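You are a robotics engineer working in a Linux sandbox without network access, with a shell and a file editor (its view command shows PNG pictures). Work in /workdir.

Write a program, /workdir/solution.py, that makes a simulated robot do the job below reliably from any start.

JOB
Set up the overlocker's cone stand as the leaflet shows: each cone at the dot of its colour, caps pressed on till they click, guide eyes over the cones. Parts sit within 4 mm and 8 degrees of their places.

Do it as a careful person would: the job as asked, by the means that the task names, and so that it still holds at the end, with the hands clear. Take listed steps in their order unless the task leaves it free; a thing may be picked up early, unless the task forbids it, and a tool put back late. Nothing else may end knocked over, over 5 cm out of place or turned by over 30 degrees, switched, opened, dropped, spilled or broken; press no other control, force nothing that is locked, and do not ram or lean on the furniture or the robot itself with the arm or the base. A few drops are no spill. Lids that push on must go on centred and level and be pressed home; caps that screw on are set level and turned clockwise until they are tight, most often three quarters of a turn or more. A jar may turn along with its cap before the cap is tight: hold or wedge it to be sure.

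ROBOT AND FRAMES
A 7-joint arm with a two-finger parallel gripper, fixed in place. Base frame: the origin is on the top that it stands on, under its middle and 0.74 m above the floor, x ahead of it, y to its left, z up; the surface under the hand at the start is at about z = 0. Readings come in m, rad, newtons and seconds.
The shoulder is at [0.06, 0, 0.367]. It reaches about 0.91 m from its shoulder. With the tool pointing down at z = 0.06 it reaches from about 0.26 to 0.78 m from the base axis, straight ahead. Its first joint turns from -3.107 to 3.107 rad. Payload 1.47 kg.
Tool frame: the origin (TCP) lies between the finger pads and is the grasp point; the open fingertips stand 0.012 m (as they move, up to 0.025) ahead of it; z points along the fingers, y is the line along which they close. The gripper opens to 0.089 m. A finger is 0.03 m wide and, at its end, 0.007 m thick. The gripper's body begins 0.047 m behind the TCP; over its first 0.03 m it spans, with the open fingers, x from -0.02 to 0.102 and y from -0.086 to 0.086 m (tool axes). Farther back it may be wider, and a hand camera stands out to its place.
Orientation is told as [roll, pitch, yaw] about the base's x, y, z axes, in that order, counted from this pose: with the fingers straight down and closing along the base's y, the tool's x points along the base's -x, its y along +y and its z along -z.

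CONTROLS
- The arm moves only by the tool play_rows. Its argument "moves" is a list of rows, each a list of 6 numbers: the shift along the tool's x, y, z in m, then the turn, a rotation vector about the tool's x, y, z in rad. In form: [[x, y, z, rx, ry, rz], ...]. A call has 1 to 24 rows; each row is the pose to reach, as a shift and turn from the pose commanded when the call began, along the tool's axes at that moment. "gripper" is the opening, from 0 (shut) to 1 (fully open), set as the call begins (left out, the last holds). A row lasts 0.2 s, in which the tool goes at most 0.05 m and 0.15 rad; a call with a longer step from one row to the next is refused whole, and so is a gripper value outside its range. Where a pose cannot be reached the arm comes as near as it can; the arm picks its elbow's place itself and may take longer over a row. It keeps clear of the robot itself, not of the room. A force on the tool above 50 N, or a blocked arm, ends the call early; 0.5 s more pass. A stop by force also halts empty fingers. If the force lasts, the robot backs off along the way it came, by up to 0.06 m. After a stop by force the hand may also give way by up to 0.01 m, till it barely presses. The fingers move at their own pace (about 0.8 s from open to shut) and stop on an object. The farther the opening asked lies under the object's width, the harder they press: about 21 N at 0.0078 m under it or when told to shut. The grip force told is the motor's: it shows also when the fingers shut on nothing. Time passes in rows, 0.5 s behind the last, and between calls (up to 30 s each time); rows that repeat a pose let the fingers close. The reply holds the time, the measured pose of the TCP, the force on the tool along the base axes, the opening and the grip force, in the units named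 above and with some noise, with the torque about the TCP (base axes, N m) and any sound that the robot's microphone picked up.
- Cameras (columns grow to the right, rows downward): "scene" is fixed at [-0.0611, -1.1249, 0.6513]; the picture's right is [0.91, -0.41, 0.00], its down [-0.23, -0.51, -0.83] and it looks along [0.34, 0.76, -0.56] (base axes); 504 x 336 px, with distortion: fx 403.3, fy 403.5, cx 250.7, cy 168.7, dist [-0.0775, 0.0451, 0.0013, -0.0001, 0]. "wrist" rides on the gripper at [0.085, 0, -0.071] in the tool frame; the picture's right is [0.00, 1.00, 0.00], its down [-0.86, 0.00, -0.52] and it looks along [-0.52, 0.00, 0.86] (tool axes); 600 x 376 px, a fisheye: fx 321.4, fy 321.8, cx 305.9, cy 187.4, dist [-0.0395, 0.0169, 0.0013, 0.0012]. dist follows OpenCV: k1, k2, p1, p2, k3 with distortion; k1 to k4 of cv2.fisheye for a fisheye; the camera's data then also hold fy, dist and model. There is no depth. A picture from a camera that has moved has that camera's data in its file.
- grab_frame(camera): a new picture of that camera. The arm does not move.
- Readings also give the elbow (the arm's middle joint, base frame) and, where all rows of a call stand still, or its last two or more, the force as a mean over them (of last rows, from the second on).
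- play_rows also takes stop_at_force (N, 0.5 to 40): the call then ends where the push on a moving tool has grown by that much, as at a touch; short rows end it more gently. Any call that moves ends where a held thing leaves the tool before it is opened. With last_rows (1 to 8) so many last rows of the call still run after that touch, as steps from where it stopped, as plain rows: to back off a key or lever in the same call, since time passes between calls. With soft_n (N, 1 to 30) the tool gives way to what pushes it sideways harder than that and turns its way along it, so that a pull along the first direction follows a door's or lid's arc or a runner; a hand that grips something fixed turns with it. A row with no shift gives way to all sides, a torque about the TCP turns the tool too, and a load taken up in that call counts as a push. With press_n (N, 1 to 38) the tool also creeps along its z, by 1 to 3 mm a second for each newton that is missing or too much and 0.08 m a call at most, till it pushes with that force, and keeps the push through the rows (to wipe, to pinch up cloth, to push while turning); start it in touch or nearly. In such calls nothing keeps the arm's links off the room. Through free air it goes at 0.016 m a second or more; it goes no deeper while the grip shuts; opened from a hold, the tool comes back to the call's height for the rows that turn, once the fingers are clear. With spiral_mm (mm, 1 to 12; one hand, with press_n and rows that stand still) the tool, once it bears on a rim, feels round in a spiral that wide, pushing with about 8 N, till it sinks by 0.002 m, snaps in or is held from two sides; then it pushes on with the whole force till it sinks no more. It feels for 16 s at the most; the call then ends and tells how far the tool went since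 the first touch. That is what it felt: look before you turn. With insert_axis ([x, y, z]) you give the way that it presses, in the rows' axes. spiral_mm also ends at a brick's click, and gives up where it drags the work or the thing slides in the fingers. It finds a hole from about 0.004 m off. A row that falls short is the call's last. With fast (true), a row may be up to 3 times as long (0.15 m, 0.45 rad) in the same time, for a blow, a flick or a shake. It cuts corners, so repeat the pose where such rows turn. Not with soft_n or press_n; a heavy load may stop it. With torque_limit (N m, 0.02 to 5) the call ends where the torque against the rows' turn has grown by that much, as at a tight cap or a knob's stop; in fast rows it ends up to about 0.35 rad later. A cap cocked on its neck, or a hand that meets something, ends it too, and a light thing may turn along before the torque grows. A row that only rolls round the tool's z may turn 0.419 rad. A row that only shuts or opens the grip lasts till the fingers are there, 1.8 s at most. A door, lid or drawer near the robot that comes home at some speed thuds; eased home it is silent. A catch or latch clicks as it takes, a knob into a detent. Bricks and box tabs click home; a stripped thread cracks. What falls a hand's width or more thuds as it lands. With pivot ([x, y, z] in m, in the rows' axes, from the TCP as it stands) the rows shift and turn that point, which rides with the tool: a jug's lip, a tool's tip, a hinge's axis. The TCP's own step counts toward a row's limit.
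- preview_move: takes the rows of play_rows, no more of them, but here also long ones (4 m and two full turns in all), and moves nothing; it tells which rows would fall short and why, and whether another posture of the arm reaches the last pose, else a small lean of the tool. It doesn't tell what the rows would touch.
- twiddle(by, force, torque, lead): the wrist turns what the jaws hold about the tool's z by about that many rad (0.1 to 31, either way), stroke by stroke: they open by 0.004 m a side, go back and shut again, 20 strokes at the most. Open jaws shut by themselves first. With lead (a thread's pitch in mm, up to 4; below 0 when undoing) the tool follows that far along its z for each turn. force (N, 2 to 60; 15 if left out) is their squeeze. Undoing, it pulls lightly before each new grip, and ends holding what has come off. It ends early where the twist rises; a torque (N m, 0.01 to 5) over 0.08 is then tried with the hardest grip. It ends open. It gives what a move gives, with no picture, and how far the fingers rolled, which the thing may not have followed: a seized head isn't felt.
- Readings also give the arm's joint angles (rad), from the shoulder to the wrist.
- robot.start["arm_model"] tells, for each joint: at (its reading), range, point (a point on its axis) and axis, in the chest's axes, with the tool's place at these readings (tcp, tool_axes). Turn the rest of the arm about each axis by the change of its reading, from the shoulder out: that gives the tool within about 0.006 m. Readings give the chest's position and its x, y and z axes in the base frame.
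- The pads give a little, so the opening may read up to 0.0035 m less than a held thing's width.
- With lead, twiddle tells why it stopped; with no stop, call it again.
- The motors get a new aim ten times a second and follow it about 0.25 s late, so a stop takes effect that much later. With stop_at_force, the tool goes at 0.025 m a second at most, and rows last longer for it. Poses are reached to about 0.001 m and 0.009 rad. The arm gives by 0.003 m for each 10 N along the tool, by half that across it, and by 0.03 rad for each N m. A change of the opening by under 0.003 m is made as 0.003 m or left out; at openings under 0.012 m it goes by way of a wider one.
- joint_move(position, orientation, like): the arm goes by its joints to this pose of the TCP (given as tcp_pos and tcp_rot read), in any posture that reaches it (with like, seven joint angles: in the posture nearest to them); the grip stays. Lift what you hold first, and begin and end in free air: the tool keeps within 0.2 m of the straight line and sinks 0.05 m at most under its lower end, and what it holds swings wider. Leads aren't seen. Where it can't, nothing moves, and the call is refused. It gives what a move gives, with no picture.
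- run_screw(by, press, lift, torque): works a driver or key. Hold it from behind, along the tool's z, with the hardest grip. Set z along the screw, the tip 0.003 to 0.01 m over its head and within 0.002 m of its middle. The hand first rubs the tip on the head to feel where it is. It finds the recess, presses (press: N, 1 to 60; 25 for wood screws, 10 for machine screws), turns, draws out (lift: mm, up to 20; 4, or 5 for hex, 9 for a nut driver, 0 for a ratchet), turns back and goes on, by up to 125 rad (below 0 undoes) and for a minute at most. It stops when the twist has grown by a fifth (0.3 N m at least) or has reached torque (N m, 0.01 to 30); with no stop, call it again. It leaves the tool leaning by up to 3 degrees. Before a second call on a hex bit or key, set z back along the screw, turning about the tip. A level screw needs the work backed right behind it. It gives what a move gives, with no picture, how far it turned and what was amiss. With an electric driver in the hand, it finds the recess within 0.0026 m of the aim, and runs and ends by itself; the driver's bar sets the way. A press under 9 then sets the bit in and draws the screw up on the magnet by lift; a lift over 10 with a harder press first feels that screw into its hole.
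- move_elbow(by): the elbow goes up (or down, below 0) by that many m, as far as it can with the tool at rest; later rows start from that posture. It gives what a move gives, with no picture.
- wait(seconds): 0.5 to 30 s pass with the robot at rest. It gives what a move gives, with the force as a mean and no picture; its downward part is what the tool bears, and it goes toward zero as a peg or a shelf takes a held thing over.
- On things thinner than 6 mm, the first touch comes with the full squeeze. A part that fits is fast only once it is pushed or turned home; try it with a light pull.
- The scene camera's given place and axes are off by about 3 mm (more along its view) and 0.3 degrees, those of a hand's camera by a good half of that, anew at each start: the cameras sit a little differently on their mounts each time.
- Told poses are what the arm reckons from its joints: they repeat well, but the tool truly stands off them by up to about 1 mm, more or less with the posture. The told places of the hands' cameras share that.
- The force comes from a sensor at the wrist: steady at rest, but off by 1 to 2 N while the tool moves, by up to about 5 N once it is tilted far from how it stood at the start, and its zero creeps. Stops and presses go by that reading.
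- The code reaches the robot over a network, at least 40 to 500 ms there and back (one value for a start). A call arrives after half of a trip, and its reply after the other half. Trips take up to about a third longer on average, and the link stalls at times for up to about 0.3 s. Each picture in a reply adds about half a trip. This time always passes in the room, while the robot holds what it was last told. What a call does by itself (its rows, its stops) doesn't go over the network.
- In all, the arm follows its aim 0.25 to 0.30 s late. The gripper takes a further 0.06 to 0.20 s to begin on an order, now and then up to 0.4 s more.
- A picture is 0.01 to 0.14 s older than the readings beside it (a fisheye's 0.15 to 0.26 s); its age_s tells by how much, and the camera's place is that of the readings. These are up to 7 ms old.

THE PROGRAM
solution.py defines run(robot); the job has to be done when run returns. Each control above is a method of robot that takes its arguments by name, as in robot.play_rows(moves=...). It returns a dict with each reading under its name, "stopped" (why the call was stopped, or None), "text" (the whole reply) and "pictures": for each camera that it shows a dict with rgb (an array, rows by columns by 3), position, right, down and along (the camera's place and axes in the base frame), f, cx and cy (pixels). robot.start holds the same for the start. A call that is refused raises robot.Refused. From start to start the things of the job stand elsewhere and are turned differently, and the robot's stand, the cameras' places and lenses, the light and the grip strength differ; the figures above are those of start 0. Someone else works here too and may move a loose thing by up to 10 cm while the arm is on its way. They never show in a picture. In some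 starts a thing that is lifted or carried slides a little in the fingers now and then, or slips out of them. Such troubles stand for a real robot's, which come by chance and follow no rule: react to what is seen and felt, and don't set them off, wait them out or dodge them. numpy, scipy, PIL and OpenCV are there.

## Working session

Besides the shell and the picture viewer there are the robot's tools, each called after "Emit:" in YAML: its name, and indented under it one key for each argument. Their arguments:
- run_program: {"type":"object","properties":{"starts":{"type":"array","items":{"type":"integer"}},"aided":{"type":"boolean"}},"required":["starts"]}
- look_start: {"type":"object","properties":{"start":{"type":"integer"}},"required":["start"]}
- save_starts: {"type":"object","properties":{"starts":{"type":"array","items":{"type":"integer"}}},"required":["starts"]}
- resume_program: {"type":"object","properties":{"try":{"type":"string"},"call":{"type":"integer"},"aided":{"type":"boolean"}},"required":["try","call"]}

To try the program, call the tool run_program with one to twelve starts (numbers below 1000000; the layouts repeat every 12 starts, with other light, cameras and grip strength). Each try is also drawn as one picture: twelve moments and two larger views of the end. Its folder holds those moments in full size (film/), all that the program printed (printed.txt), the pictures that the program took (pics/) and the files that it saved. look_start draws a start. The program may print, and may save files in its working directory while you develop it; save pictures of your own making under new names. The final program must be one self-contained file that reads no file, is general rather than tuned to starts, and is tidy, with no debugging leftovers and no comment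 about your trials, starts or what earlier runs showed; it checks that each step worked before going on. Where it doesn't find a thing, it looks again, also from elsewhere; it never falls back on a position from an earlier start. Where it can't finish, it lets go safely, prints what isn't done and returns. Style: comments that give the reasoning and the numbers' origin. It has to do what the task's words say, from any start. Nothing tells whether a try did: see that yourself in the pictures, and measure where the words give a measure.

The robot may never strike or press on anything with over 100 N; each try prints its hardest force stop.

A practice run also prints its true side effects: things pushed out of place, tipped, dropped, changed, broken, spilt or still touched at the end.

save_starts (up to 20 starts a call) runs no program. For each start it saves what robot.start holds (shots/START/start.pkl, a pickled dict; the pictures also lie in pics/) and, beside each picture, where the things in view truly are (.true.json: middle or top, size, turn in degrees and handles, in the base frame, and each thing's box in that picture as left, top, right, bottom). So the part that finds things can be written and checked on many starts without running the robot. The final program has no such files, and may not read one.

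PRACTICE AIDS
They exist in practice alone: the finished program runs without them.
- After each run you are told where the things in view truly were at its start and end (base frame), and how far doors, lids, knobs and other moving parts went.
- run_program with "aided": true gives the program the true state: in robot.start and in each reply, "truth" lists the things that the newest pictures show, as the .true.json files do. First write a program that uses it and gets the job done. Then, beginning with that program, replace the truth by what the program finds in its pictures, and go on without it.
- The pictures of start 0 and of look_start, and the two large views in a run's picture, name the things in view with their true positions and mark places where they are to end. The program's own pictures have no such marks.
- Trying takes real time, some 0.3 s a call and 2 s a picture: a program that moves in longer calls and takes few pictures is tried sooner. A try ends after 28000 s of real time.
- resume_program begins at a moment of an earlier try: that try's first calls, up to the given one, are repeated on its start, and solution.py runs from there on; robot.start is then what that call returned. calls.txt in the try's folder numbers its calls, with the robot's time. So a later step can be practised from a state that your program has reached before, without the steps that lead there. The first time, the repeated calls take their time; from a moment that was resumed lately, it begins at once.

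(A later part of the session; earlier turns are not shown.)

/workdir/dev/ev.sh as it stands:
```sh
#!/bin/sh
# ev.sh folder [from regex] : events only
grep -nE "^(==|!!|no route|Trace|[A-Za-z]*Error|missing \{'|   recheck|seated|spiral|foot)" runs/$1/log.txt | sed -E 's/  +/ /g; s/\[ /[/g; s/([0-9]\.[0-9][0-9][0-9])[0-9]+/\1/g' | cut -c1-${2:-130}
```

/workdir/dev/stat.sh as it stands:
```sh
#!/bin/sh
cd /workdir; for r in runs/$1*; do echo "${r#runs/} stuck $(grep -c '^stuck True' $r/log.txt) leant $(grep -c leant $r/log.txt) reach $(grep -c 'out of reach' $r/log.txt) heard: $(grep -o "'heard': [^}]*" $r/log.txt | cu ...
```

Emit:
run_program:
  starts: [77,81,82,83,84,85,86,87,88,89,90,91]
  aided: true

```text
start 77: the program ran to its end; ended at 984 s after 479 calls; force stops 0; side effects: none; picture: runs/030_start77/film.png
truly, at the start (base frame, m): felt pad middle [0.59, 0.292, 0.004], turned -145.0 degrees; cone holder middle [0.515, 0.345, 0.019], turned -121.0 degrees; thread cone middle [0.341, -0.093, 0.038], turned -136.0 degrees; felt pad middle [0.25, 0.035, 0.004], turned -142.0 degrees; cone holder middle [0.224, 0.166, 0.019], turned -123.0 degrees; thread cone middle [0.295, -0.158, 0.038], turned -165.0 degrees; felt pad middle [0.638, 0.391, 0.004], turned -134.0 degrees; cone holder middle [0.492, 0.46, 0.019], turned -159.0 degrees; thread cone middle [0.695, 0.17, 0.038], turned -106.0 degrees; felt pad middle [0.232, -0.048, 0.004], turned -130.0 degrees; cone holder middle [0.157, -0.064, 0.019], turned -126.0 degrees; thread cone middle [0.749, 0.257, 0.038], turned -118.0 degrees; mast middle [0.224, -0.211, 0.106], turned -149.0 degrees; thread guide bar middle [0.374, 0.258, 0.009], turned -132.0 degrees;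 cone cap middle [0.583, 0.467, 0.01], turned -153.0 degrees; cone cap middle [0.74, 0.464, 0.01], turned -122.0 degrees
truly, at the end (base frame, m): thread cone middle [0.536, 0.182, 0.06], turned -107.0 degrees; thread cone middle [0.485, 0.131, 0.06], turned -120.0 degrees; thread cone middle [0.434, 0.081, 0.06], turned -107.0 degrees; thread cone middle [0.384, 0.03, 0.06], turned -43.0 degrees; mast middle [0.488, 0.077, 0.114], turned -45.0 degrees; thread guide bar middle [0.474, 0.092, 0.209], turned -135.0 degrees; cone cap middle [0.434, 0.081, 0.109], turned 178.0 degrees; cone cap middle [0.383, 0.03, 0.109], turned -76.0 degrees; cone cap middle [0.484, 0.132, 0.109], turned -115.0 degrees; cone cap middle [0.535, 0.183, 0.109], turned -132.0 degrees; stand base middle [0.463, 0.103, 0.058], turned -135.0 degrees; leaflet middle [0.617, -0.133, 0.133], turned -142.0 degrees
pad on pin 2: the fingers did not shut on the part
The cone stand is set up.

start 81: the program ran to its end; ended at 691 s after 432 calls; force stops 0; side effects: none; picture: runs/030_start81/film.png
truly, at the start (base frame, m): felt pad middle [0.658, -0.138, 0.004], turned 173.0 degrees; cone holder middle [0.573, -0.004, 0.019], turned -174.0 degrees; thread cone middle [0.243, -0.386, 0.038], turned -174.0 degrees; felt pad middle [0.231, -0.186, 0.004], turned -152.0 degrees; cone holder middle [0.222, -0.088, 0.019], turned -172.0 degrees; thread cone middle [0.166, -0.276, 0.038], turned 178.0 degrees; felt pad middle [0.756, -0.162, 0.004], turned -165.0 degrees; cone holder middle [0.643, -0.066, 0.019], turned -149.0 degrees; thread cone middle [0.679, -0.274, 0.038], turned 176.0 degrees; felt pad middle [0.14, -0.185, 0.004], turned 161.0 degrees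; cone holder middle [0.151, -0.072, 0.019], turned 172.0 degrees; thread cone middle [0.788, -0.259, 0.038], turned 176.0 degrees; mast middle [-0.005, -0.21, 0.106], turned -173.0 degrees; thread guide bar middle [0.393, -0.041, 0.009], turned -168.0 degrees; cone cap middle [0.733, -0.061, 0.01], turned -141.0 degrees; cone cap middle [0.825, -0.03, 0.01], turned 166.0 degrees
truly, at the end (base frame, m): thread cone middle [0.558, -0.199, 0.06], turned 172.0 degrees; thread cone middle [0.486, -0.2, 0.06], turned -137.0 degrees; felt pad middle [0.342, -0.199, 0.018], turned -72.0 degrees; thread cone middle [0.415, -0.2, 0.06], turned 176.0 degrees; thread cone middle [0.341, -0.199, 0.06], turned -139.0 degrees; mast middle [0.45, -0.241, 0.114], turned -90.0 degrees; thread guide bar middle [0.45, -0.221, 0.209], turned -180.0 degrees; cone cap middle [0.558, -0.199, 0.109], turned -157.0 degrees; cone cap middle [0.342, -0.199, 0.109], turned -163.0 degrees; cone cap middle [0.414, -0.199, 0.109], turned 131.0 degrees; cone cap middle [0.486, -0.199, 0.109], turned -131.0 degrees; leaflet middle [0.51, -0.451, 0.133], turned -178.0 degrees; stand base middle [0.45, -0.204, 0.058], turned 180.0 degrees
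The cone stand is set up.

start 82: the program ran to its end; ended at 941 s after 593 calls; force stops 0; side effects: none; picture: runs/030_start82/film.png
truly, at the start (base frame, m): felt pad middle [0.554, 0.369, 0.004], turned -136.0 degrees; cone holder middle [0.489, 0.44, 0.019], turned -161.0 degrees; thread cone middle [0.384, -0.039, 0.038], turned -114.0 degrees; felt pad middle [0.297, 0.051, 0.004], turned -133.0 degrees; cone holder middle [0.247, 0.118, 0.019], turned -112.0 degrees; thread cone middle [0.311, -0.093, 0.038], turned -159.0 degrees; felt pad middle [0.648, 0.382, 0.004], turned -118.0 degrees; cone holder middle [0.606, 0.436, 0.019], turned -163.0 degrees; thread cone middle [0.672, 0.27, 0.038], turned -123.0 degrees; felt pad middle [0.243, -0.046, 0.004], turned -140.0 degrees; cone holder middle [0.16, -0.001, 0.019], turned -137.0 degrees; thread cone middle [0.73, 0.335, 0.038], turned -139.0 degrees; mast middle [0.232, -0.145, 0.106], turned -132.0 degrees; thread guide bar middle [0.347, 0.259, 0.009], turned -117.0 degrees; cone cap middle [0.51, 0.547, 0.01], turned -107.0 degrees; cone cap middle [0.619, 0.567, 0.01], turned -114.0 degrees
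truly, at the end (base frame, m): felt pad middle [0.535, 0.254, 0.018], turned -136.0 degrees; thread cone middle [0.536, 0.254, 0.06], turned -99.0 degrees; felt pad middle [0.484, 0.203, 0.018], turned -94.0 degrees; thread cone middle [0.484, 0.204, 0.06], turned -113.0 degrees; felt pad middle [0.382, 0.101, 0.018], turned -129.0 degrees; thread cone middle [0.433, 0.152, 0.06], turned -138.0 degrees; felt pad middle [0.434, 0.152, 0.018], turned 153.0 degrees; thread cone middle [0.382, 0.101, 0.06], turned -79.0 degrees; mast middle [0.489, 0.148, 0.114], turned 135.0 degrees; thread guide bar middle [0.474, 0.163, 0.209], turned -135.0 degrees; cone cap middle [0.484, 0.203, 0.109], turned -119.0 degrees; cone cap middle [0.383, 0.101, 0.109], turned -72.0 degrees; cone cap middle [0.535, 0.254, 0.109], turned -73.0 degrees; cone cap middle [0.434, 0.152, 0.109], turned -97.0 degrees; leaflet middle [0.668, 0.053, 0.133], turned -137.0 degrees; stand base middle [0.462, 0.174, 0.058], turned -135.0 degrees
pad on pin 4: the fingers did not shut on the part
holder on pin 4: the part slipped out
mast: the part slipped out
The cone stand is set up.

start 83: the program ran to its end; ended at 829 s after 430 calls; force stops 0; side effects: none; picture: runs/030_start83/film.png
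truly, at the start (base frame, m): felt pad middle [0.355, -0.129, 0.004], turned -63.0 degrees; cone holder middle [0.21, -0.123, 0.019], turned -80.0 degrees; thread cone middle [0.439, -0.451, 0.038], turned -57.0 degrees; felt pad middle [0.194, -0.553, 0.004], turned -104.0 degrees; cone holder middle [0.121, -0.57, 0.019], turned -118.0 degrees; thread cone middle [0.426, -0.583, 0.038], turned -95.0 degrees; felt pad middle [0.353, -0.011, 0.004], turned -99.0 degrees; cone holder middle [0.134, -0.169, 0.019], turned -83.0 degrees; thread cone middle [0.474, -0.131, 0.038], turned -56.0 degrees; felt pad middle [0.284, -0.619, 0.004], turned -59.0 degrees; cone holder middle [0.161, -0.64, 0.019], turned -87.0 degrees; thread cone middle [0.477, -0.041, 0.038], turned -112.0 degrees; mast middle [0.215, -0.736, 0.106], turned -88.0 degrees; thread guide bar middle [0.151, -0.344, 0.009], turned -64.0 degrees; cone cap middle [0.217, -0.032, 0.01], turned -125.0 degrees; cone cap middle [0.16, 0.001, 0.01], turned -114.0 degrees
truly, at the end (base frame, m): thread cone middle [0.299, -0.243, 0.06], turned -57.0 degrees; thread cone middle [0.299, -0.315, 0.06], turned -80.0 degrees; felt pad middle [0.299, -0.458, 0.018], turned -176.0 degrees; thread cone middle [0.299, -0.387, 0.06], turned -101.0 degrees; thread cone middle [0.299, -0.459, 0.06], turned -172.0 degrees; mast middle [0.341, -0.35, 0.114], turned -90.0 degrees; thread guide bar middle [0.321, -0.35, 0.209], turned -90.0 degrees; cone cap middle [0.299, -0.242, 0.109], turned -155.0 degrees; cone cap middle [0.299, -0.386, 0.109], turned -174.0 degrees; cone cap middle [0.299, -0.458, 0.109], turned 160.0 degrees; cone cap middle [0.299, -0.314, 0.109], turned -120.0 degrees; stand base middle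 [0.304, -0.35, 0.058], turned -90.0 degrees; leaflet middle [0.602, -0.427, 0.133], turned -94.0 degrees; mast rest middle [0.215, -0.736, 0.015], turned -87.0 degrees
The cone stand is set up.

start 84: the program ran to its end; ended at 1067 s after 534 calls; force stops 0; side effects: none; picture: runs/030_start84/film.png
truly, at the start (base frame, m): felt pad middle [0.31, -0.124, 0.004], turned -84.0 degrees; cone holder middle [0.196, -0.13, 0.019], turned -74.0 degrees; thread cone middle [0.434, -0.571, 0.038], turned -67.0 degrees; felt pad middle [0.256, -0.56, 0.004], turned -80.0 degrees; cone holder middle [0.189, -0.51, 0.019], turned -78.0 degrees; thread cone middle [0.423, -0.684, 0.038], turned -102.0 degrees; felt pad middle [0.253, -0.017, 0.004], turned -67.0 degrees; cone holder middle [0.121, -0.15, 0.019], turned -77.0 degrees; thread cone middle [0.444, -0.154, 0.038], turned -120.0 degrees; felt pad middle [0.296, -0.681, 0.004], turned -91.0 degrees; cone holder middle [0.12, -0.607, 0.019], turned -57.0 degrees; thread cone middle [0.457, -0.027, 0.038], turned -72.0 degrees; mast middle [0.172, -0.709, 0.106], turned -91.0 degrees; thread guide bar middle [0.126, -0.343, 0.009], turned -113.0 degrees; cone cap middle [0.177, -0.034, 0.01], turned -94.0 degrees; cone cap middle [0.17, 0.045, 0.01], turned -64.0 degrees
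truly, at the end (base frame, m): felt pad middle [0.299, -0.243, 0.018], turned -108.0 degrees; thread cone middle [0.3, -0.242, 0.06], turned -53.0 degrees; felt pad middle [0.299, -0.314, 0.018], turned -64.0 degrees; thread cone middle [0.299, -0.314, 0.06], turned -117.0 degrees; felt pad middle [0.299, -0.458, 0.018], turned -124.0 degrees; thread cone middle [0.3, -0.386, 0.06], turned -9.0 degrees; felt pad middle [0.299, -0.386, 0.018], turned -68.0 degrees; thread cone middle [0.3, -0.459, 0.06], turned -132.0 degrees; mast middle [0.341, -0.35, 0.114], turned -90.0 degrees; thread guide bar middle [0.321, -0.35, 0.209], turned -90.0 degrees; cone cap middle [0.299, -0.314, 0.109], turned -137.0 degrees; cone cap middle [0.299, -0.458, 0.109], turned -154.0 degrees; cone cap middle [0.299, -0.386, 0.109], turned -137.0 degrees; cone cap middle [0.299, -0.242, 0.109], turned -109.0 degrees; stand base middle [0.304, -0.35, 0.058], turned -90.0 degrees; leaflet middle [0.609, -0.418, 0.133], turned -88.0 degrees
cone on pin 3: the part slipped out
The cone stand is set up.

start 85: the program ran to its end; ended at 958 s after 530 calls; force stops 0; side effects: none; picture: runs/030_start85/film.png
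truly, at the start (base frame, m): felt pad middle [0.545, 0.243, 0.004], turned -151.0 degrees; cone holder middle [0.517, 0.313, 0.019], turned -115.0 degrees; thread cone middle [0.398, -0.208, 0.038], turned -151.0 degrees; felt pad middle [0.31, -0.089, 0.004], turned -133.0 degrees; cone holder middle [0.255, -0.038, 0.019], turned -168.0 degrees; thread cone middle [0.303, -0.255, 0.038], turned -145.0 degrees; felt pad middle [0.681, 0.271, 0.004], turned -160.0 degrees; cone holder middle [0.631, 0.326, 0.019], turned -164.0 degrees; thread cone middle [0.667, 0.146, 0.038], turned -120.0 degrees; felt pad middle [0.341, -0.162, 0.004], turned -134.0 degrees; cone holder middle [0.206, -0.105, 0.019], turned -166.0 degrees; thread cone middle [0.736, 0.194, 0.038], turned -150.0 degrees; mast middle [0.181, -0.222, 0.106], turned -140.0 degrees; thread guide bar middle [0.337, 0.134, 0.009], turned -143.0 degrees; cone cap middle [0.603, 0.451, 0.01], turned -136.0 degrees; cone cap middle [0.675, 0.381, 0.01], turned -126.0 degrees
truly, at the end (base frame, m): thread cone middle [0.536, 0.112, 0.06], turned -106.0 degrees; thread cone middle [0.485, 0.061, 0.06], turned -57.0 degrees; felt pad middle [0.383, -0.04, 0.018], turned -168.0 degrees; thread cone middle [0.435, 0.01, 0.06], turned -136.0 degrees; thread cone middle [0.383, -0.04, 0.06], turned -166.0 degrees; mast middle [0.489, 0.006, 0.114], turned -45.0 degrees; thread guide bar middle [0.474, 0.021, 0.209], turned -135.0 degrees; cone cap middle [0.383, -0.04, 0.109], turned 179.0 degrees; cone cap middle [0.434, 0.011, 0.109], turned -126.0 degrees; cone cap middle [0.535, 0.113, 0.109], turned -178.0 degrees; cone cap middle [0.484, 0.062, 0.109], turned -121.0 degrees; leaflet middle [0.693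, -0.117, 0.133], turned -141.0 degrees; stand base middle [0.463, 0.033, 0.058], turned -135.0 degrees
cone on pin 2: the part did not come up with the hand
cap on pin 4: the part slipped out
The cone stand is set up.

start 86: the program ran to its end; ended at 801 s after 427 calls; force stops 0; side effects: none; picture: runs/030_start86/film.png
truly, at the start (base frame, m): felt pad middle [0.385, 0.02, 0.004], turned -45.0 degrees; cone holder middle [0.283, -0.051, 0.019], turned -26.0 degrees; thread cone middle [0.749, -0.214, 0.038], turned -37.0 degrees; felt pad middle [0.542, -0.269, 0.004], turned -82.0 degrees; cone holder middle [0.651, -0.323, 0.019], turned -51.0 degrees; thread cone middle [0.806, -0.293, 0.038], turned -22.0 degrees; felt pad middle [0.327, 0.117, 0.004], turned -70.0 degrees; cone holder middle [0.215, -0.027, 0.019], turned -63.0 degrees; thread cone middle [0.441, 0.082, 0.038], turned -51.0 degrees; felt pad middle [0.704, -0.286, 0.004], turned -57.0 degrees; cone holder middle [0.629, -0.392, 0.019], turned -80.0 degrees; thread cone middle [0.417, 0.213, 0.038], turned -57.0 degrees; mast middle [0.692, -0.502, 0.106], turned -55.0 degrees; thread guide bar middle [0.381, -0.181, 0.009], turned -19.0 degrees; cone cap middle [0.188, 0.079, 0.01], turned -37.0 degrees; cone cap middle [0.21, 0.2, 0.01], turned -34.0 degrees
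truly, at the end (base frame, m): thread cone middle [0.454, -0.03, 0.06], turned -22.0 degrees; thread cone middle [0.504, -0.081, 0.06], turned -67.0 degrees; thread cone middle [0.556, -0.132, 0.06], turned -81.0 degrees; thread cone middle [0.606, -0.183, 0.06], turned -117.0 degrees; mast middle [0.559, -0.077, 0.114], turned -45.0 degrees; thread guide bar middle [0.545, -0.091, 0.209], turned -45.0 degrees; cone cap middle [0.504, -0.081, 0.109], turned -82.0 degrees; cone cap middle [0.606, -0.183, 0.109], turned -79.0 degrees; cone cap middle [0.453, -0.03, 0.109], turned -53.0 degrees; cone cap middle [0.555, -0.132, 0.109], turned -92.0 degrees; stand base middle [0.533, -0.103, 0.058], turned -45.0 degrees; leaflet middle [0.683, 0.102, 0.133], turned -43.0 degrees
The cone stand is set up.

start 87: the program ran to its end; ended at 937 s after 481 calls; force stops 0; side effects: none; picture: runs/030_start87/film.png
truly, at the start (base frame, m): felt pad middle [0.314, -0.14, 0.004], turned -93.0 degrees; cone holder middle [0.071, -0.204, 0.019], turned -127.0 degrees; thread cone middle [0.364, -0.569, 0.038], turned -118.0 degrees; felt pad middle [0.268, -0.579, 0.004], turned -84.0 degrees; cone holder middle [0.142, -0.591, 0.019], turned -112.0 degrees; thread cone middle [0.431, -0.673, 0.038], turned -89.0 degrees; felt pad middle [0.266, -0.034, 0.004], turned -107.0 degrees; cone holder middle [0.159, -0.057, 0.019], turned -79.0 degrees; thread cone middle [0.418, -0.237, 0.038], turned -80.0 degrees; felt pad middle [0.343, -0.648, 0.004], turned -90.0 degrees; cone holder middle [0.067, -0.519, 0.019], turned -57.0 degrees; thread cone middle [0.42, -0.143, 0.038], turned -94.0 degrees; mast middle [0.288, -0.757, 0.106], turned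 -84.0 degrees; thread guide bar middle [0.201, -0.409, 0.009], turned -89.0 degrees; cone cap middle [0.179, 0.082, 0.01], turned -76.0 degrees; cone cap middle [0.151, 0.0, 0.01], turned -105.0 degrees
truly, at the end (base frame, m): thread cone middle [0.299, -0.243, 0.06], turned -103.0 degrees; thread cone middle [0.299, -0.315, 0.06], turned -105.0 degrees; thread cone middle [0.299, -0.387, 0.06], turned -111.0 degrees; thread cone middle [0.299, -0.459, 0.06], turned -139.0 degrees; mast middle [0.341, -0.35, 0.114], turned -90.0 degrees; thread guide bar middle [0.321, -0.35, 0.209], turned -90.0 degrees; cone cap middle [0.299, -0.458, 0.109], turned -166.0 degrees; cone cap middle [0.299, -0.314, 0.109], turned -164.0 degrees; cone cap middle [0.299, -0.386, 0.109], turned 155.0 degrees; cone cap middle [0.299, -0.242, 0.109], turned -106.0 degrees; stand base middle [0.304, -0.35, 0.058], turned -90.0 degrees; leaflet middle [0.578, -0.388, 0.133], turned -93.0 degrees
pad on pin 4: the fingers did not shut on the part
The cone stand is set up.

start 88: the program ran to its end; ended at 566 s after 312 calls; force stops 0; side effects: none; picture: runs/030_start88/film.png
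truly, at the start (base frame, m): felt pad middle [0.282, -0.131, 0.004], turned -91.0 degrees; cone holder middle [0.182, -0.158, 0.019], turned -54.0 degrees; thread cone middle [0.412, -0.531, 0.038], turned -93.0 degrees; felt pad middle [0.323, -0.554, 0.004], turned -102.0 degrees; cone holder middle [0.157, -0.525, 0.019], turned -72.0 degrees; thread cone middle [0.494, -0.628, 0.038], turned -80.0 degrees; felt pad middle [0.274, -0.039, 0.004], turned -119.0 degrees; cone holder middle [0.163, -0.035, 0.019], turned -98.0 degrees; thread cone middle [0.398, -0.153, 0.038], turned -87.0 degrees; felt pad middle [0.275, -0.692, 0.004], turned -68.0 degrees; cone holder middle [0.162, -0.59, 0.019], turned -73.0 degrees; thread cone middle [0.43, -0.05, 0.038], turned -68.0 degrees; mast middle [0.112, -0.742, 0.106], turned -94.0 degrees; thread guide bar middle [0.184, -0.356, 0.009], turned -95.0 degrees; cone cap middle [0.183, 0.077, 0.01], turned -81.0 degrees; cone cap middle [0.362, -0.07, 0.01], turned -106.0 degrees
truly, at the end (base frame, m): felt pad middle [0.299, -0.242, 0.018], turned -71.0 degrees; thread cone middle [0.3, -0.241, 0.06], turned -78.0 degrees; felt pad middle [0.299, -0.314, 0.018], turned -101.0 degrees; cone holder middle [0.299, -0.314, 0.041], turned -57.0 degrees; thread cone middle [0.664, -0.643, 0.022], turned -18.0 degrees; felt pad middle [0.299, -0.458, 0.018], turned -164.0 degrees; cone holder middle [0.299, -0.459, 0.041], turned -143.0 degrees; thread cone middle [0.398, -0.153, 0.038], turned -87.0 degrees; felt pad middle [0.299, -0.386, 0.018], turned -73.0 degrees; cone holder middle [0.3, -0.386, 0.041], turned -58.0 degrees; thread cone middle [0.43, -0.05, 0.038], turned -68.0 degrees; mast middle [0.112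, -0.742, 0.106], turned -94.0 degrees; thread guide bar middle [0.184, -0.356, 0.009], turned -95.0 degrees; cone cap middle [0.183, 0.077, 0.01], turned -81.0 degrees; cone cap middle [0.362, -0.07, 0.01], turned -106.0 degrees; cone cap middle [0.233, 0.061, 0.01], turned -77.0 degrees
cone on pin 2: the part did not come up with the hand
cone on pin 2: no cone is to be seen where the hand can take it
cone on pin 2: no cone is to be seen where the hand can take it
cone on pin 2: no cone is to be seen where the hand can take it
cone on pin 2: no cone is to be seen where the hand can take it
cone on pin 2: no cone is to be seen where the hand can take it
cone on pin 2: no cone is to be seen where the hand can take it
Giving up: cone on pin 2 failed 7 times
Not done: cone on pin 2, cone on pin 3, cone on pin 4, cap on pin 1, cap on pin 2, cap on pin 3, cap on pin 4, mast, bar

start 89: the program ran to its end; ended at 812 s after 429 calls; force stops 0; side effects: none; picture: runs/030_start89/film.png
truly, at the start (base frame, m): felt pad middle [0.59, 0.292, 0.004], turned -145.0 degrees; cone holder middle [0.515, 0.345, 0.019], turned -121.0 degrees; thread cone middle [0.341, -0.093, 0.038], turned -136.0 degrees; felt pad middle [0.25, 0.035, 0.004], turned -142.0 degrees; cone holder middle [0.224, 0.166, 0.019], turned -123.0 degrees; thread cone middle [0.295, -0.158, 0.038], turned -165.0 degrees; felt pad middle [0.638, 0.391, 0.004], turned -134.0 degrees; cone holder middle [0.492, 0.46, 0.019], turned -159.0 degrees; thread cone middle [0.695, 0.17, 0.038], turned -106.0 degrees; felt pad middle [0.232, -0.048, 0.004], turned -130.0 degrees; cone holder middle [0.157, -0.064, 0.019], turned -126.0 degrees; thread cone middle [0.749, 0.257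, 0.038], turned -118.0 degrees; mast middle [0.224, -0.211, 0.106], turned -149.0 degrees; thread guide bar middle [0.374, 0.258, 0.009], turned -132.0 degrees; cone cap middle [0.583, 0.467, 0.01], turned -153.0 degrees; cone cap middle [0.74, 0.464, 0.01], turned -122.0 degrees
truly, at the end (base frame, m): thread cone middle [0.536, 0.184, 0.06], turned -107.0 degrees; thread cone middle [0.485, 0.133, 0.06], turned -120.0 degrees; thread cone middle [0.434, 0.082, 0.06], turned -107.0 degrees; thread cone middle [0.383, 0.031, 0.06], turned -43.0 degrees; mast middle [0.488, 0.077, 0.114], turned -45.0 degrees; thread guide bar middle [0.474, 0.092, 0.209], turned -135.0 degrees; cone cap middle [0.433, 0.081, 0.109], turned 177.0 degrees; cone cap middle [0.383, 0.031, 0.109], turned -77.0 degrees; cone cap middle [0.484, 0.132, 0.109], turned -111.0 degrees; cone cap middle [0.535, 0.183, 0.109], turned -133.0 degrees; stand base middle [0.462, 0.103, 0.058], turned -135.0 degrees; leaflet middle [0.617, -0.133, 0.133], turned -142.0 degrees
The cone stand is set up.

start 90: the program ran to its end; ended at 882 s after 504 calls; force stops 0; side effects: none; picture: runs/030_start90/film.png
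truly, at the start (base frame, m): felt pad middle [0.364, -0.073, 0.004], turned -37.0 degrees; cone holder middle [0.253, -0.066, 0.019], turned -16.0 degrees; thread cone middle [0.734, -0.203, 0.038], turned -64.0 degrees; felt pad middle [0.647, -0.287, 0.004], turned -72.0 degrees; cone holder middle [0.565, -0.387, 0.019], turned -48.0 degrees; thread cone middle [0.824, -0.29, 0.038], turned -78.0 degrees; felt pad middle [0.386, 0.079, 0.004], turned -34.0 degrees; cone holder middle [0.28, 0.016, 0.019], turned -45.0 degrees; thread cone middle [0.486, 0.104, 0.038], turned -45.0 degrees; felt pad middle [0.734, -0.313, 0.004], turned -46.0 degrees; cone holder middle [0.679, -0.356, 0.019], turned -26.0 degrees; thread cone middle [0.435, 0.227, 0.038], turned -10.0 degrees; mast middle [0.716, -0.493, 0.106], turned -80.0 degrees; thread guide bar middle [0.462, -0.253, 0.009], turned -37.0 degrees; cone cap middle [0.16, -0.08, 0.01], turned -54.0 degrees; cone cap middle [0.205, 0.118, 0.01], turned -67.0 degrees
truly, at the end (base frame, m): thread cone middle [0.454, -0.029, 0.06], turned -49.0 degrees; thread cone middle [0.505, -0.081, 0.06], turned -17.0 degrees; thread cone middle [0.555, -0.131, 0.06], turned -75.0 degrees; thread cone middle [0.607, -0.182, 0.06], turned -55.0 degrees; mast middle [0.559, -0.077, 0.114], turned 45.0 degrees; thread guide bar middle [0.545, -0.091, 0.209], turned -45.0 degrees; cone cap middle [0.504, -0.081, 0.109], turned -37.0 degrees; cone cap middle [0.555, -0.132, 0.109], turned -124.0 degrees; cone cap middle [0.606, -0.183, 0.109], turned -74.0 degrees; cone cap middle [0.453, -0.03, 0.109], turned -67.0 degrees; stand base middle [0.533, -0.103, 0.058], turned -45.0 degrees; leaflet middle [0.785, 0.03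, 0.133], turned -54.0 degrees
cone on pin 1: the fingers did not shut on the part
cap on pin 1: the part did not come up with the hand
The cone stand is set up.

start 91: the program ran to its end; ended at 723 s after 424 calls; force stops 0; side effects: none; picture: runs/030_start91/film.png
truly, at the start (base frame, m): felt pad middle [0.321, -0.033, 0.004], turned -26.0 degrees; cone holder middle [0.249, -0.064, 0.019], turned -75.0 degrees; thread cone middle [0.73, -0.192, 0.038], turned -63.0 degrees; felt pad middle [0.656, -0.26, 0.004], turned -50.0 degrees; cone holder middle [0.544, -0.331, 0.019], turned -16.0 degrees; thread cone middle [0.819, -0.287, 0.038], turned -68.0 degrees; felt pad middle [0.328, 0.082, 0.004], turned -25.0 degrees; cone holder middle [0.25, 0.047, 0.019], turned -66.0 degrees; thread cone middle [0.423, 0.11, 0.038], turned -51.0 degrees; felt pad middle [0.767, -0.362, 0.004], turned -18.0 degrees; cone holder middle [0.628, -0.349, 0.019], turned -73.0 degrees; thread cone middle [0.408, 0.202, 0.038], turned -45.0 degrees; mast middle [0.728, -0.454, 0.106], turned -81.0 degrees; thread guide bar middle [0.442, -0.192, 0.009], turned -50.0 degrees; cone cap middle [0.208, -0.008, 0.01], turned -47.0 degrees; cone cap middle [0.356, 0.162, 0.01], turned -55.0 degrees
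truly, at the end (base frame, m): felt pad middle [0.453, -0.03, 0.018], turned -29.0 degrees; thread cone middle [0.453, -0.03, 0.06], turned -48.0 degrees; felt pad middle [0.504, -0.081, 0.018], turned -62.0 degrees; thread cone middle [0.505, -0.081, 0.06], turned -114.0 degrees; felt pad middle [0.606, -0.183, 0.018], turned -19.0 degrees; thread cone middle [0.556, -0.133, 0.06], turned -81.0 degrees; felt pad middle [0.555, -0.132, 0.018], turned -22.0 degrees; thread cone middle [0.607, -0.183, 0.06], turned -93.0 degrees; mast middle [0.559, -0.077, 0.114], turned -45.0 degrees; thread guide bar middle [0.545, -0.091, 0.209], turned -45.0 degrees; cone cap middle [0.504, -0.081, 0.109], turned -62.0 degrees; cone cap middle [0.453, -0.03, 0.109], turned -84.0 degrees; cone cap middle [0.606, -0.183, 0.109], turned -119.0 degrees; cone cap middle [0.555, -0.132, 0.109], turned -106.0 degrees; stand base middle [0.533, -0.103, 0.058], turned -45.0 degrees; leaflet middle [0.748, 0.03, 0.133], turned -50.0 degrees
The cone stand is set up.
```

```bash
cd /workdir && dev/stat.sh 030; dev/ev.sh 030_start88 150 | tail -32
```

```text
030_start77 stuck 0 leant 0 reach 0 heard:  4 'snap'  noroute 3 spirals 12 pecks 7 drags 0
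030_start81 stuck 0 leant 0 reach 1 heard:  4 'snap'  noroute 0 spirals 4 pecks 0 drags 0
030_start82 stuck 0 leant 0 reach 1 heard:  4 'snap'  1 'thud', 'stopped in row 3': 'the held thing left the tool; the commanded pose is now th noroute 3 spirals 0 pecks 0 drags 0
030_start83 stuck 0 leant 0 reach 0 heard:  4 'snap'  noroute 0 spirals 2 pecks 0 drags 0
030_start84 stuck 0 leant 0 reach 0 heard:  4 'snap'  1 'thud', 'stopped in row 9': 'the held thing left the tool; the commanded pose is now th noroute 0 spirals 5 pecks 0 drags 0
030_start85 stuck 0 leant 0 reach 0 heard:  4 'snap'  1 'thud', 'stopped in row 9': 'the held thing left the tool; the commanded pose is now th noroute 4 spirals 3 pecks 0 drags 0
030_start86 stuck 0 leant 0 reach 0 heard:  4 'snap'  noroute 0 spirals 3 pecks 1 drags 0
030_start87 stuck 0 leant 0 reach 0 heard:  4 'snap'  noroute 3 spirals 4 pecks 6 drags 0
030_start88 stuck 0 leant 0 reach 0 heard:  noroute 0 spirals 0 pecks 0 drags 0
030_start89 stuck 0 leant 0 reach 0 heard:  4 'snap'  noroute 3 spirals 2 pecks 0 drags 0
030_start90 stuck 0 leant 0 reach 3 heard:  4 'snap'  noroute 0 spirals 5 pecks 0 drags 0
030_start91 stuck 0 leant 0 reach 1 heard:  4 'snap'  noroute 0 spirals 5 pecks 0 drags 0
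202:== place pad [0.299 -0.457 0.014] [-1.089 0.513 0.127 0.042 0.351 -0.005 ] foot 0.099
209:foot [-0.459 0.374 -0.492]
216:seated ('pad', 3) support 0.66 seen 0.84 [0.428 -0.311 1.306] 0.024
224:== fetch holder [0.182 -0.157 -0. ] [-0.915 0.203 0.054 -0.131 0.5 -0. ] 
234:== place holder [0.299 -0.241 0.022] [-0.789 0.344 0.077 -0.000 0.501 -0.003 ] foot 0.022
242:foot [-0.508 -0.197 0.109 ]
247:seated ('holder', 0) support 0.82 seen 0.60 [-0.141 1.028 -0.434] 0.027
252:== fetch holder [0.157 -0.525 0. ] [-1.387 0.533 0.050 0.078 -0. -0. ] 
264:== place holder [0.299 -0.313 0.022] [-0.919 0.394 0.072 -0.127 0.002 0.002 ] foot 0.022
272:foot [0.006 0.174 -0.299 ]
277:seated ('holder', 1) support 0.67 seen 0.72 [-0.015 -0.100 0.309] 0.010
282:== fetch holder [0.162 -0.589 0. ] [-1.398 0.598 0.050 0.089 -0. -0. ] 
293:== place holder [0.299 -0.385 0.022] [-1.015 0.453 0.072 -0.028 0. -0.002 ] foot 0.022
302:foot [0.217 -0.211 -0.500]
307:seated ('holder', 2) support 0.52 seen 0.62 [0.647 0.011 -0.043] 0.006
312:== fetch holder [0.162 -0.033 0. ] [-0.316 0.114 0.054 0.055 0.65 -0. ] 
325:== place holder [0.299 -0.457 0.022] [-1.088 0.522 0.076 0.042 0.649 0. ] foot 0.022
334:foot [-0.158 -0.284 -0.191]
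339:seated ('holder', 3) support 0.87 seen 0.51 [0.362 1.127 -0.502] 0.028
343:== fetch cone [0.412 -0.530 0. ] [-0.984 0.636 0.059 -0.062 0. -0. ] 
354:== place cone [0.299 -0.240 0.022] [-0.789 0.338 0.081 0.003 0. 0. ] foot 0.022
363:foot [-0.024 0.779 -0.398]
368:seated ('cone', 0) support 0.94 seen 0.90 [0.675 0.228 0.451 ] 0.001
373:== fetch cone [0.494 -0.627 -0. ] [-0.964 0.759 0.063 -0.082 -0.35 -0. ] 
380:!! setback cone on pin 2 the part did not come up with the hand
408:missing {'cone': 1}
430:!! setback cone on pin 2 no cone is to be seen where the hand can take it
460:!! setback cone on pin 2 no cone is to be seen where the hand can take it
486:!! setback cone on pin 2 no cone is to be seen where the hand can take it
512:!! setback cone on pin 2 no cone is to be seen where the hand can take it
538:!! setback cone on pin 2 no cone is to be seen where the hand can take it
564:!! setback cone on pin 2 no cone is to be seen where the hand can take it
```

View /workdir/runs/030_start88/film.png

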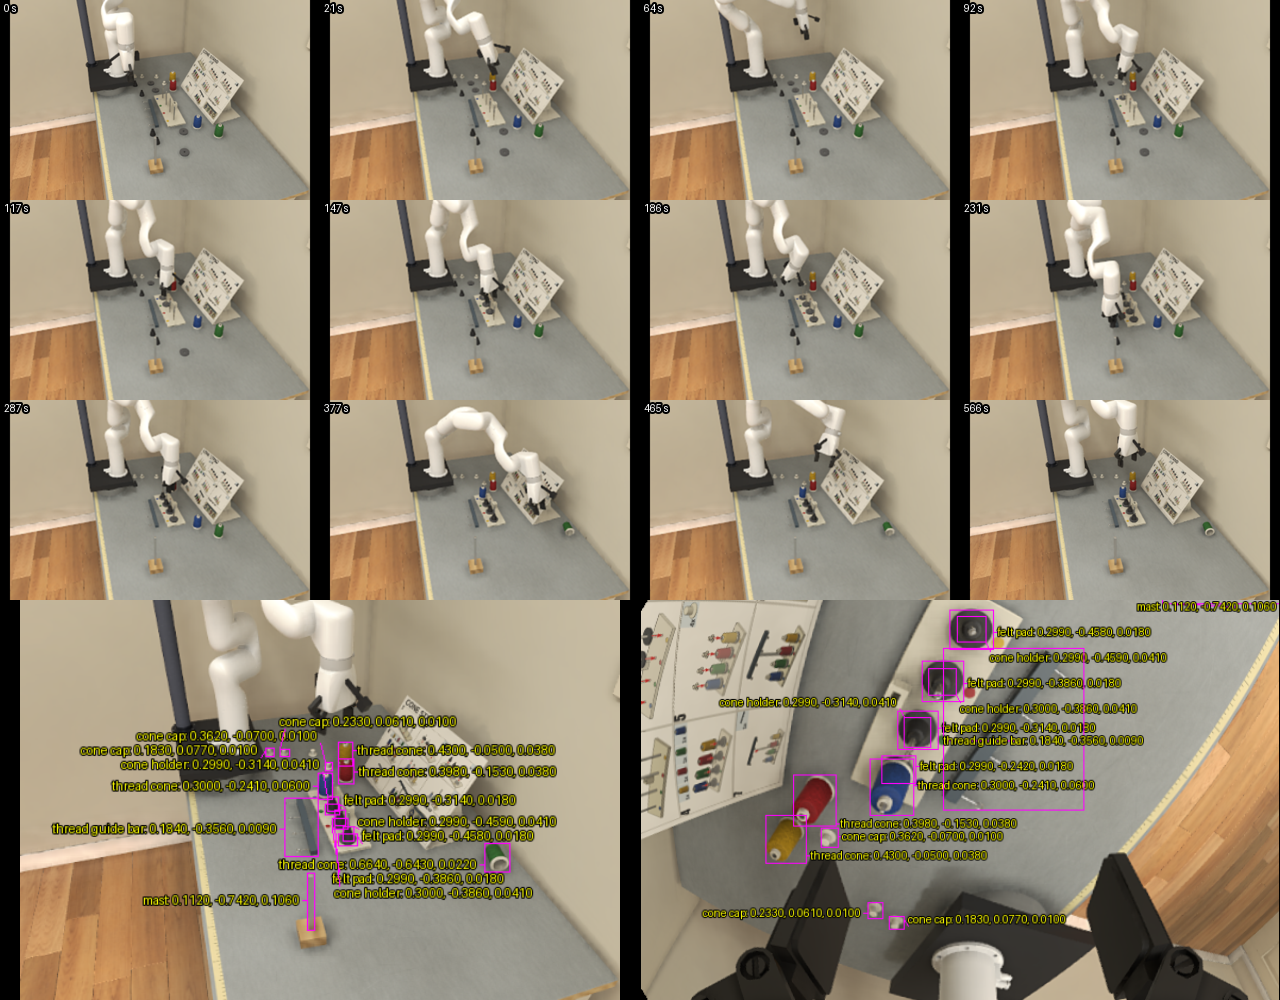

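```bash
cd /workdir && cat src/70_planning.py
```

```text
# ---------------------------------------------------------------- planning grasps and routes

class Grip:
    """How a kind of part is held. `floor` is the height over the part's foot of the fingers' lowest corner.
    A tilted finger meets the part's axis at most `rise` above that corner, and `depth` behind its tip."""

    def __init__(self, width, floor, rise, depth=0.0, sides=range(0, 360, 15), squash=0.0, play=0.007):
        self.width, self.floor, self.rise, self.depth, self.sides = width, floor, rise, depth, np.radians(sides)
        # `play` a side to come in, 4 mm a side to let go; 9 mm under the width gives the full grip on a rigid
        # part. Felt holds steadily once it is squashed by 11 mm, which takes 9 N.
        self.open, self.loose, self.squash = width + 2 * play, width + 0.008, squash
        self.shut = width - max(0.009, squash + 0.0025)

    def hold(self, side, tilt):
        """The tool's pose in the part's frame. The fingers' faces stay along the part's axis."""
        along = min(0.015, self.rise / max(abs(np.sin(tilt)), 1e-6))
        point = [np.sign(tilt) * (0.015 - along), 0, fingertip(self.width) - self.depth]
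        axes = hand_turn(side, tilt)
        return pose((self.floor + along * abs(np.sin(tilt)) + self.depth * np.cos(tilt)) * UP - axes @ point, axes)


# Each floor keeps about 2 mm over the table or over the wider part of the thing below.
GRIPS = {"pad": Grip(0.0494, 0.0018, 0.0015, squash=0.011), "holder": Grip(0.0154, 0.0258, 0.003),
         "cone": Grip(0.043, 0.036, 0.015, 0.014), "cap": Grip(0.0158, 0.0045, 0.003),
         "mast": Grip(0.0098, 0.16, 0.015, 0.014, range(0, 360, 90)), "bar": Grip(0.0198, 0.003, 0.004, sides=(0, 180))}
TILTS = (0, -0.2, 0.2, -0.35, 0.35, -0.5, 0.5, -0.65, 0.65, -0.8, -0.95, -1.1, -1.25)
# The hand looks at a part from this far back; a part waits this high over its pin while the hand looks.
APPROACH, HOVER = 0.1, 0.02


def backed(tool, by):
    return tool @ pose((0, 0, -by))


def hull(opening):
    """Points all over the hand, in the tool's frame."""
    return np.vstack([HAND.skin, fingers(opening).skin])


def room(tools, points, obstacles):
    """For each tool pose, how far its points stay from the obstacles, up to 30 mm; none under the table."""
    points = carried(tools, points)
    return np.where(points[..., 2].min(1) > 0.0005, clearance(points, obstacles, 0.03), -1)


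def elbow_room(chain, joints, obstacles):
    """For each posture, how far the forearm stays from the obstacles, up to 45 mm; the table counts as 20 mm
    nearer than it is. The robot itself keeps it off its column."""
    links = chain.links(joints)
    return np.minimum(clearance(links, [thing for thing in obstacles if thing[0] is not COLUMN], 0.1),
                      links[..., 2].min(1) - 0.02) - 0.055


def strain(chain, tools, obstacles=(), slack=0.2):
    """How awkward the arm is at these poses: 0 when easy, infinite out of reach or with the forearm within
    10 mm of something. Past 2.75 rad the elbow is folded shut, under 0.9 it is nearly straight; with joint 6
    below 0 the forearm points back at the column."""
    joints, reached = chain.plain(np.asarray(tools))
    free = elbow_room(chain, joints, obstacles)
    excess = np.maximum([joints[:, 3] - 2.75, 0.9 - joints[:, 3], -0.2 - joints[:, 5], 0.04 - free], 0)
    cost = (2, 2, 1, 25) @ excess + 0.05 * np.abs(joints[:, 6])
    return np.where(reached & (free > 0.01) & (chain.slack(joints) > slack), cost, np.inf)


def ranked(chain, stacks, costs, points, obstacles, least, tried=()):
    """Yields the stacks of tool poses that are in reach and at least that clear: the easy, roomy ones first,
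    and last those that are like a pose `tried` in vain."""
    if not len(stacks):
        return
    stacks = np.asarray(stacks)
    costs = costs + np.maximum(strain(chain, stacks[:, 0], obstacles), strain(chain, stacks[:, -1], obstacles))
    for tool in tried:
        angles = np.linalg.norm(rotvec(stacks[:, 0, :3, :3] @ tool[:3, :3].T), axis=1)
        costs = costs + np.maximum(0, 1 - angles) * (np.linalg.norm(stacks[:, 0, :3, 3] - tool[:3, 3], axis=1) < 0.04)
    queue = sorted((cost, False, index) for index, cost in enumerate(costs) if np.isfinite(cost))
    while queue:
        cost, checked, index = heapq.heappop(queue)
        if checked:
            yield stacks[index]
            continue
        free = room(stacks[index], points, obstacles).min()
        if free > least:
            heapq.heappush(queue, (cost + 40 * max(0.012 - free, 0), True, index))


def grasps(chain, part, obstacles, tried):
    """Stacks of poses from the grasp back along the fingers, which is the way the hand comes in."""
    grip = GRIPS[part.kind]
    choices = list(itertools.product(grip.sides, TILTS))
    stacks = [[backed(part.pose @ grip.hold(*choice), by) for by in np.linspace(0, APPROACH, 5)] for choice in choices]
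    return ranked(chain, stacks, np.abs(choices)[:, 1], hull(grip.open), obstacles, 0.003, tried)


def placings(chain, kind, hold, seat, entry, obstacles, tried=()):
    """Stacks of poses from where the part is let go up to where it hovers over the height `entry`."""
    grip, depth = GRIPS[kind], entry - seat[2, 3]
    # The hole of a squashed pad passes only the pin's thin tip, so a pad is let go on the shoulder.
    low = PIN_SHOULDER - seat[2, 3] if kind == "pad" else 0
    stacks = [[seat @ pose(height * UP, turn(z=side)) @ inverse(hold) for height in np.linspace(low, depth + HOVER, 5)]
              for side in (grip.sides if kind != "bar" else [0])]
    return ranked(chain, stacks, np.zeros(len(stacks)), hull(grip.loose), obstacles, 0.002, tried)


# Where a part that is astray can be pinched: the point, the part's width there, and the turn about x that
# lays the fingers' line across it. A lying holder or cap is wide enough off the table only at its rim.
PINCHES = {"pad": [((0, 0, 0.005), 0.0494, 0)],
           "holder": [((0, 0, 0.033), 0.0154, 0), ((0, 0, 0.001), 0.0322, 0)],
           "cone": [((0, 0, 0.04), 0.043, 0)],
           "cap": [((0, 0, 0.013), 0.0158, 0), ((0, 0, 0.0012), 0.03, 0)],
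           "mast": [((0, 0, 0.17), 0.0098, 0)],
           "bar": [((x, 0, 0.0088), width, roll) for x in (0, -0.075, 0.075)
                   for width, roll in ((0.0198, 0), (0.0177, np.pi / 2))]}
# Turns that leave a part looking the same.
TWINS = {**{kind: [pose(rotation=turn(z=spin)) for spin in np.radians(range(0, 360, 15))] for kind in ROUND},
         "mast": [flip @ pose(rotation=turn(z=spin)) for spin in np.radians(range(0, 360, 90))
                  for flip in (np.eye(4), END_FOR_END)],
         "bar": [np.eye(4)]}
# A part let go at this lean still falls upright: it is half of the lean at which it would topple.
SAFE_LEAN = {"pad": 0.4, "holder": 0.45, "cone": 0.3, "cap": 0.55, "mast": 0, "bar": 0}


def pinches(kind, at, width, roll):
    """Yields (cost, tool pose in the part's frame) for the ways to pinch it there with nothing wider between
    the fingers and the palm clear. A pinch near a finger's edge costs more."""
    # The mast's flat faces hold without the fingertips reaching its axis, which lies only 5 mm over the table.
    tip, short = fingertip(width), 0.003 * (kind == "mast")
    for side, tilt, across, depth in itertools.product((0, np.pi), np.arange(-15, 17) * np.pi / 16,
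                                                       (-0.011, -0.006, 0, 0.006, 0.011), (0.003, 0.007, 0.014)):
        axes = turn(x=roll) @ hand_turn(side, tilt)
        tool = pose(at - axes @ (across, 0, tip - depth + short), axes)
        points = apply(inverse(tool), SHAPES[kind].skin)
        between = points[(np.abs(points[:, 0]) < 0.017) & (points[:, 2] < tip + 0.002)]
        if (np.abs(between[:, 1]).max(initial=0) < width / 2 + 0.0012
                and HAND.distance(points[points[:, 2] < -0.035]).min(initial=1) > 0.005):
            yield 25 * abs(across) + 0.002 / depth, tool


def leanings(kind, tool, rest, points):
    """Yields (cost, tool pose) for setting a part down at the origin, so held and to rest so. The fingers' line
    stays level, so that neither is under the part; the hand's `points` stay 3 mm over the table."""
    line = rest @ tool[:3, 1]
    if np.abs(line[:2]).max() > 0.995:
        for share in (0, -0.5, 0.5, -1, 1) if rest[2, 2] > 0.9 and SAFE_LEAN[kind] else (0,):
            hand = laid(SHAPES[kind], turn(*share * SAFE_LEAN[kind] * line) @ rest, np.zeros(2), 0.001) @ tool
            drop, tilt = max(0, 0.003 - apply(hand, points)[:, 2].min()), np.pi - lean_of(hand)
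            if drop < (0.012 if kind in ROUND else 0.002) and tilt < 1.3:
                yield share ** 2 + drop / 0.012 + tilt ** 2 / 2, shifted(hand, drop * UP)


def pinchings(chain, part, pinch, opening, rest, obstacles, tried):
    """Like `grasps`, for a part that is astray and is to be set down so as to rest so (None: put in its place)."""
    points, found = hull(opening), {}
    for cost, tool in pinches(part.kind, *pinch):
        # Over its place the hand must have the camera on top, to see the stand.
        onward = ([1 - tool[2, 0]] * int(tool[2, 2] < -0.3) if rest is None
                  else [cost for cost, _ in leanings(part.kind, tool, rest, points)])
        for hand in (part.pose @ twin @ tool for twin in TWINS[part.kind] if onward):
            if abs(hand[2, 1]) < 0.35 and hand[2, 2] < -0.3 and hand[2, 3] + (points @ hand[2, :3]).min() > 0.0012:
                found[(hand.round(4) + 0.0).tobytes()] = (
                    cost + min(onward) + 2 * abs(hand[2, 1]) + (np.pi - lean_of(hand)) ** 2 / 2, hand)
    found = sorted(found.values(), key=lambda one: one[0])
    for first in range(0, len(found), 600):
        costs, hands = zip(*found[first:first + 600])
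        stacks = [[backed(hand, by) for by in np.linspace(0, APPROACH, 5)] for hand in hands]
        yield from ranked(chain, stacks, costs, points, obstacles, 0.002, tried)


def wide_open(load):
    """An opening that leaves a round part free to fall upright between the fingers."""
    return 2 * load.part.shape.solids[0].r0 + 0.008 if load.part.kind in ROUND else load.grip.open


def restings(chain, load, rest, spots, obstacles):
    """Stacks of poses for setting a part down at one of the spots: where it is let go, the way back along the
    fingers, and the way down to it."""
    kind, hold, points = load.part.kind, load.hold, hull(wide_open(load))
    # Twins that give the hand the same slope differ only by a turn about the vertical.
    ways = {tuple(hand[2].round(2)): (cost, hand) for twin in TWINS[kind]
            for cost, hand in leanings(kind, inverse(hold @ twin), rest, points)}
    stacks, costs = [], []
    for (rank, spot), yaw, (cost, hand) in itertools.product(enumerate(spots), np.radians(range(0, 360, 30)), ways.values()):
        hand = pose(spot, turn(z=yaw)) @ hand
        stacks.append([hand, backed(hand, 0.03), backed(hand, 0.06), shifted(hand, 0.02 * UP), shifted(hand, 0.04 * UP)])
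        # A lying part is best taken again if it lies across the arm.
        along = abs((hand @ hold)[:3, 0 if kind == "bar" else 2] @ unit(spot - AXIS))
        costs.append(cost + 0.1 * rank + along * (rest[2, 2] < 0.9))
    return ranked(chain, stacks, costs, np.vstack([points, apply(hold, SHAPES[kind].skin)]), obstacles, 0.008)


def draggings(chain, part, opening, obstacles, tried):
    """Stacks of poses for drawing a low part towards more room and easier reach with the fingertips on top of
    it: the stroke's start, half-way down from the part's top to its middle, the stroke's end, and the way in."""
    skin, ways = apply(part.pose, part.shape.skin), circle((0, 0, 0), 1, 0.5)[0]
    now, then = np.split(clearance(skin + np.r_[[0 * UP], 0.03 * ways][:, None], obstacles, 0.03), [1])
    awkward = np.abs(np.linalg.norm(part.middle + 0.03 * ways - AXIS, axis=1) - 0.47)
    tips, stacks, costs = Grip(opening, (skin[:, 2].max() - part.middle[2]) / 2, 0.002), [], []
    for way, side, tilt in itertools.product(np.flatnonzero(then >= now), tips.sides[::2], (0, -0.35, 0.35, -0.65, -0.95)):
        start = shifted(tips.hold(side, tilt), part.middle)
        stacks.append([start, shifted(start, 0.05 * ways[way])] + [backed(start, by) for by in (0.03, 0.06, APPROACH)])
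        # The fingers' line is best across the axis of a part that can roll.
        costs.append(10 * awkward[way] - 60 * then[way] + abs(tilt) / 2 + abs(start[:3, 1] @ part.pose[:3, 2]))
    return ranked(chain, stacks, costs, hull(opening), obstacles, 0.002, tried)


def exists(stacks):
    return next(stacks, None) is not None


def route(arm, goal, points, obstacles):
    """Poses from where the hand is to the goal: up, across and down, as low as is clear by 20 mm (or nearly by
    as much as the two ends are). Near the arm's column and at full stretch it goes up on a slant, and if need
    be the hand comes more upright as it does."""
    start, end = polar(arm.aim), polar(goal)
    ends = room([arm.aim, goal], points, obstacles)
    need = min(0.02, ends.min() - 0.2 * abs(ends.min()))
    heights = np.arange(max(start[2], end[2]), 0.46, 0.04) if ends[1] > 0 else []
    for lean, height, (near, far) in itertools.product((1, 0.3), heights, ((0.27, 0.8), (0.36, 0.65), (0.42, 0.52))):
        tops = [np.r_[corner[0], np.clip(corner[1], near, far), height, corner[3], lean * corner[4:]]
                for corner in (start, end)]
        corners = [start] + tops + [end]
        checked = curved(corners, 0.015) + [goal]
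        if (room(checked, points, obstacles).min() >= need
                and np.isfinite(strain(arm.chain, checked[:2:-3] or [goal], obstacles, 0.1)).all()):
            return curved(corners) + [goal]


def overlook(target, side, further, height=0.42):
    """A pose whose camera looks down at a place from that height: from straight above at middle distance,
    from further out near the arm's column, from further in at the end of its reach."""
    out = (target - AXIS)[:2]
    azimuth, distance = heading(out), np.linalg.norm(out)
    radius = min(max(0.3 + 0.42 * distance, distance) + further, 0.74)
    axes = hand_turn(azimuth + side, np.arctan2(radius - distance, height) * np.cos(side) - 0.54 * np.cos(side / 2))
    return pose(from_polar(azimuth, radius, height, 0)[:3, 3] - axes @ CAMERA_AT, axes)
```

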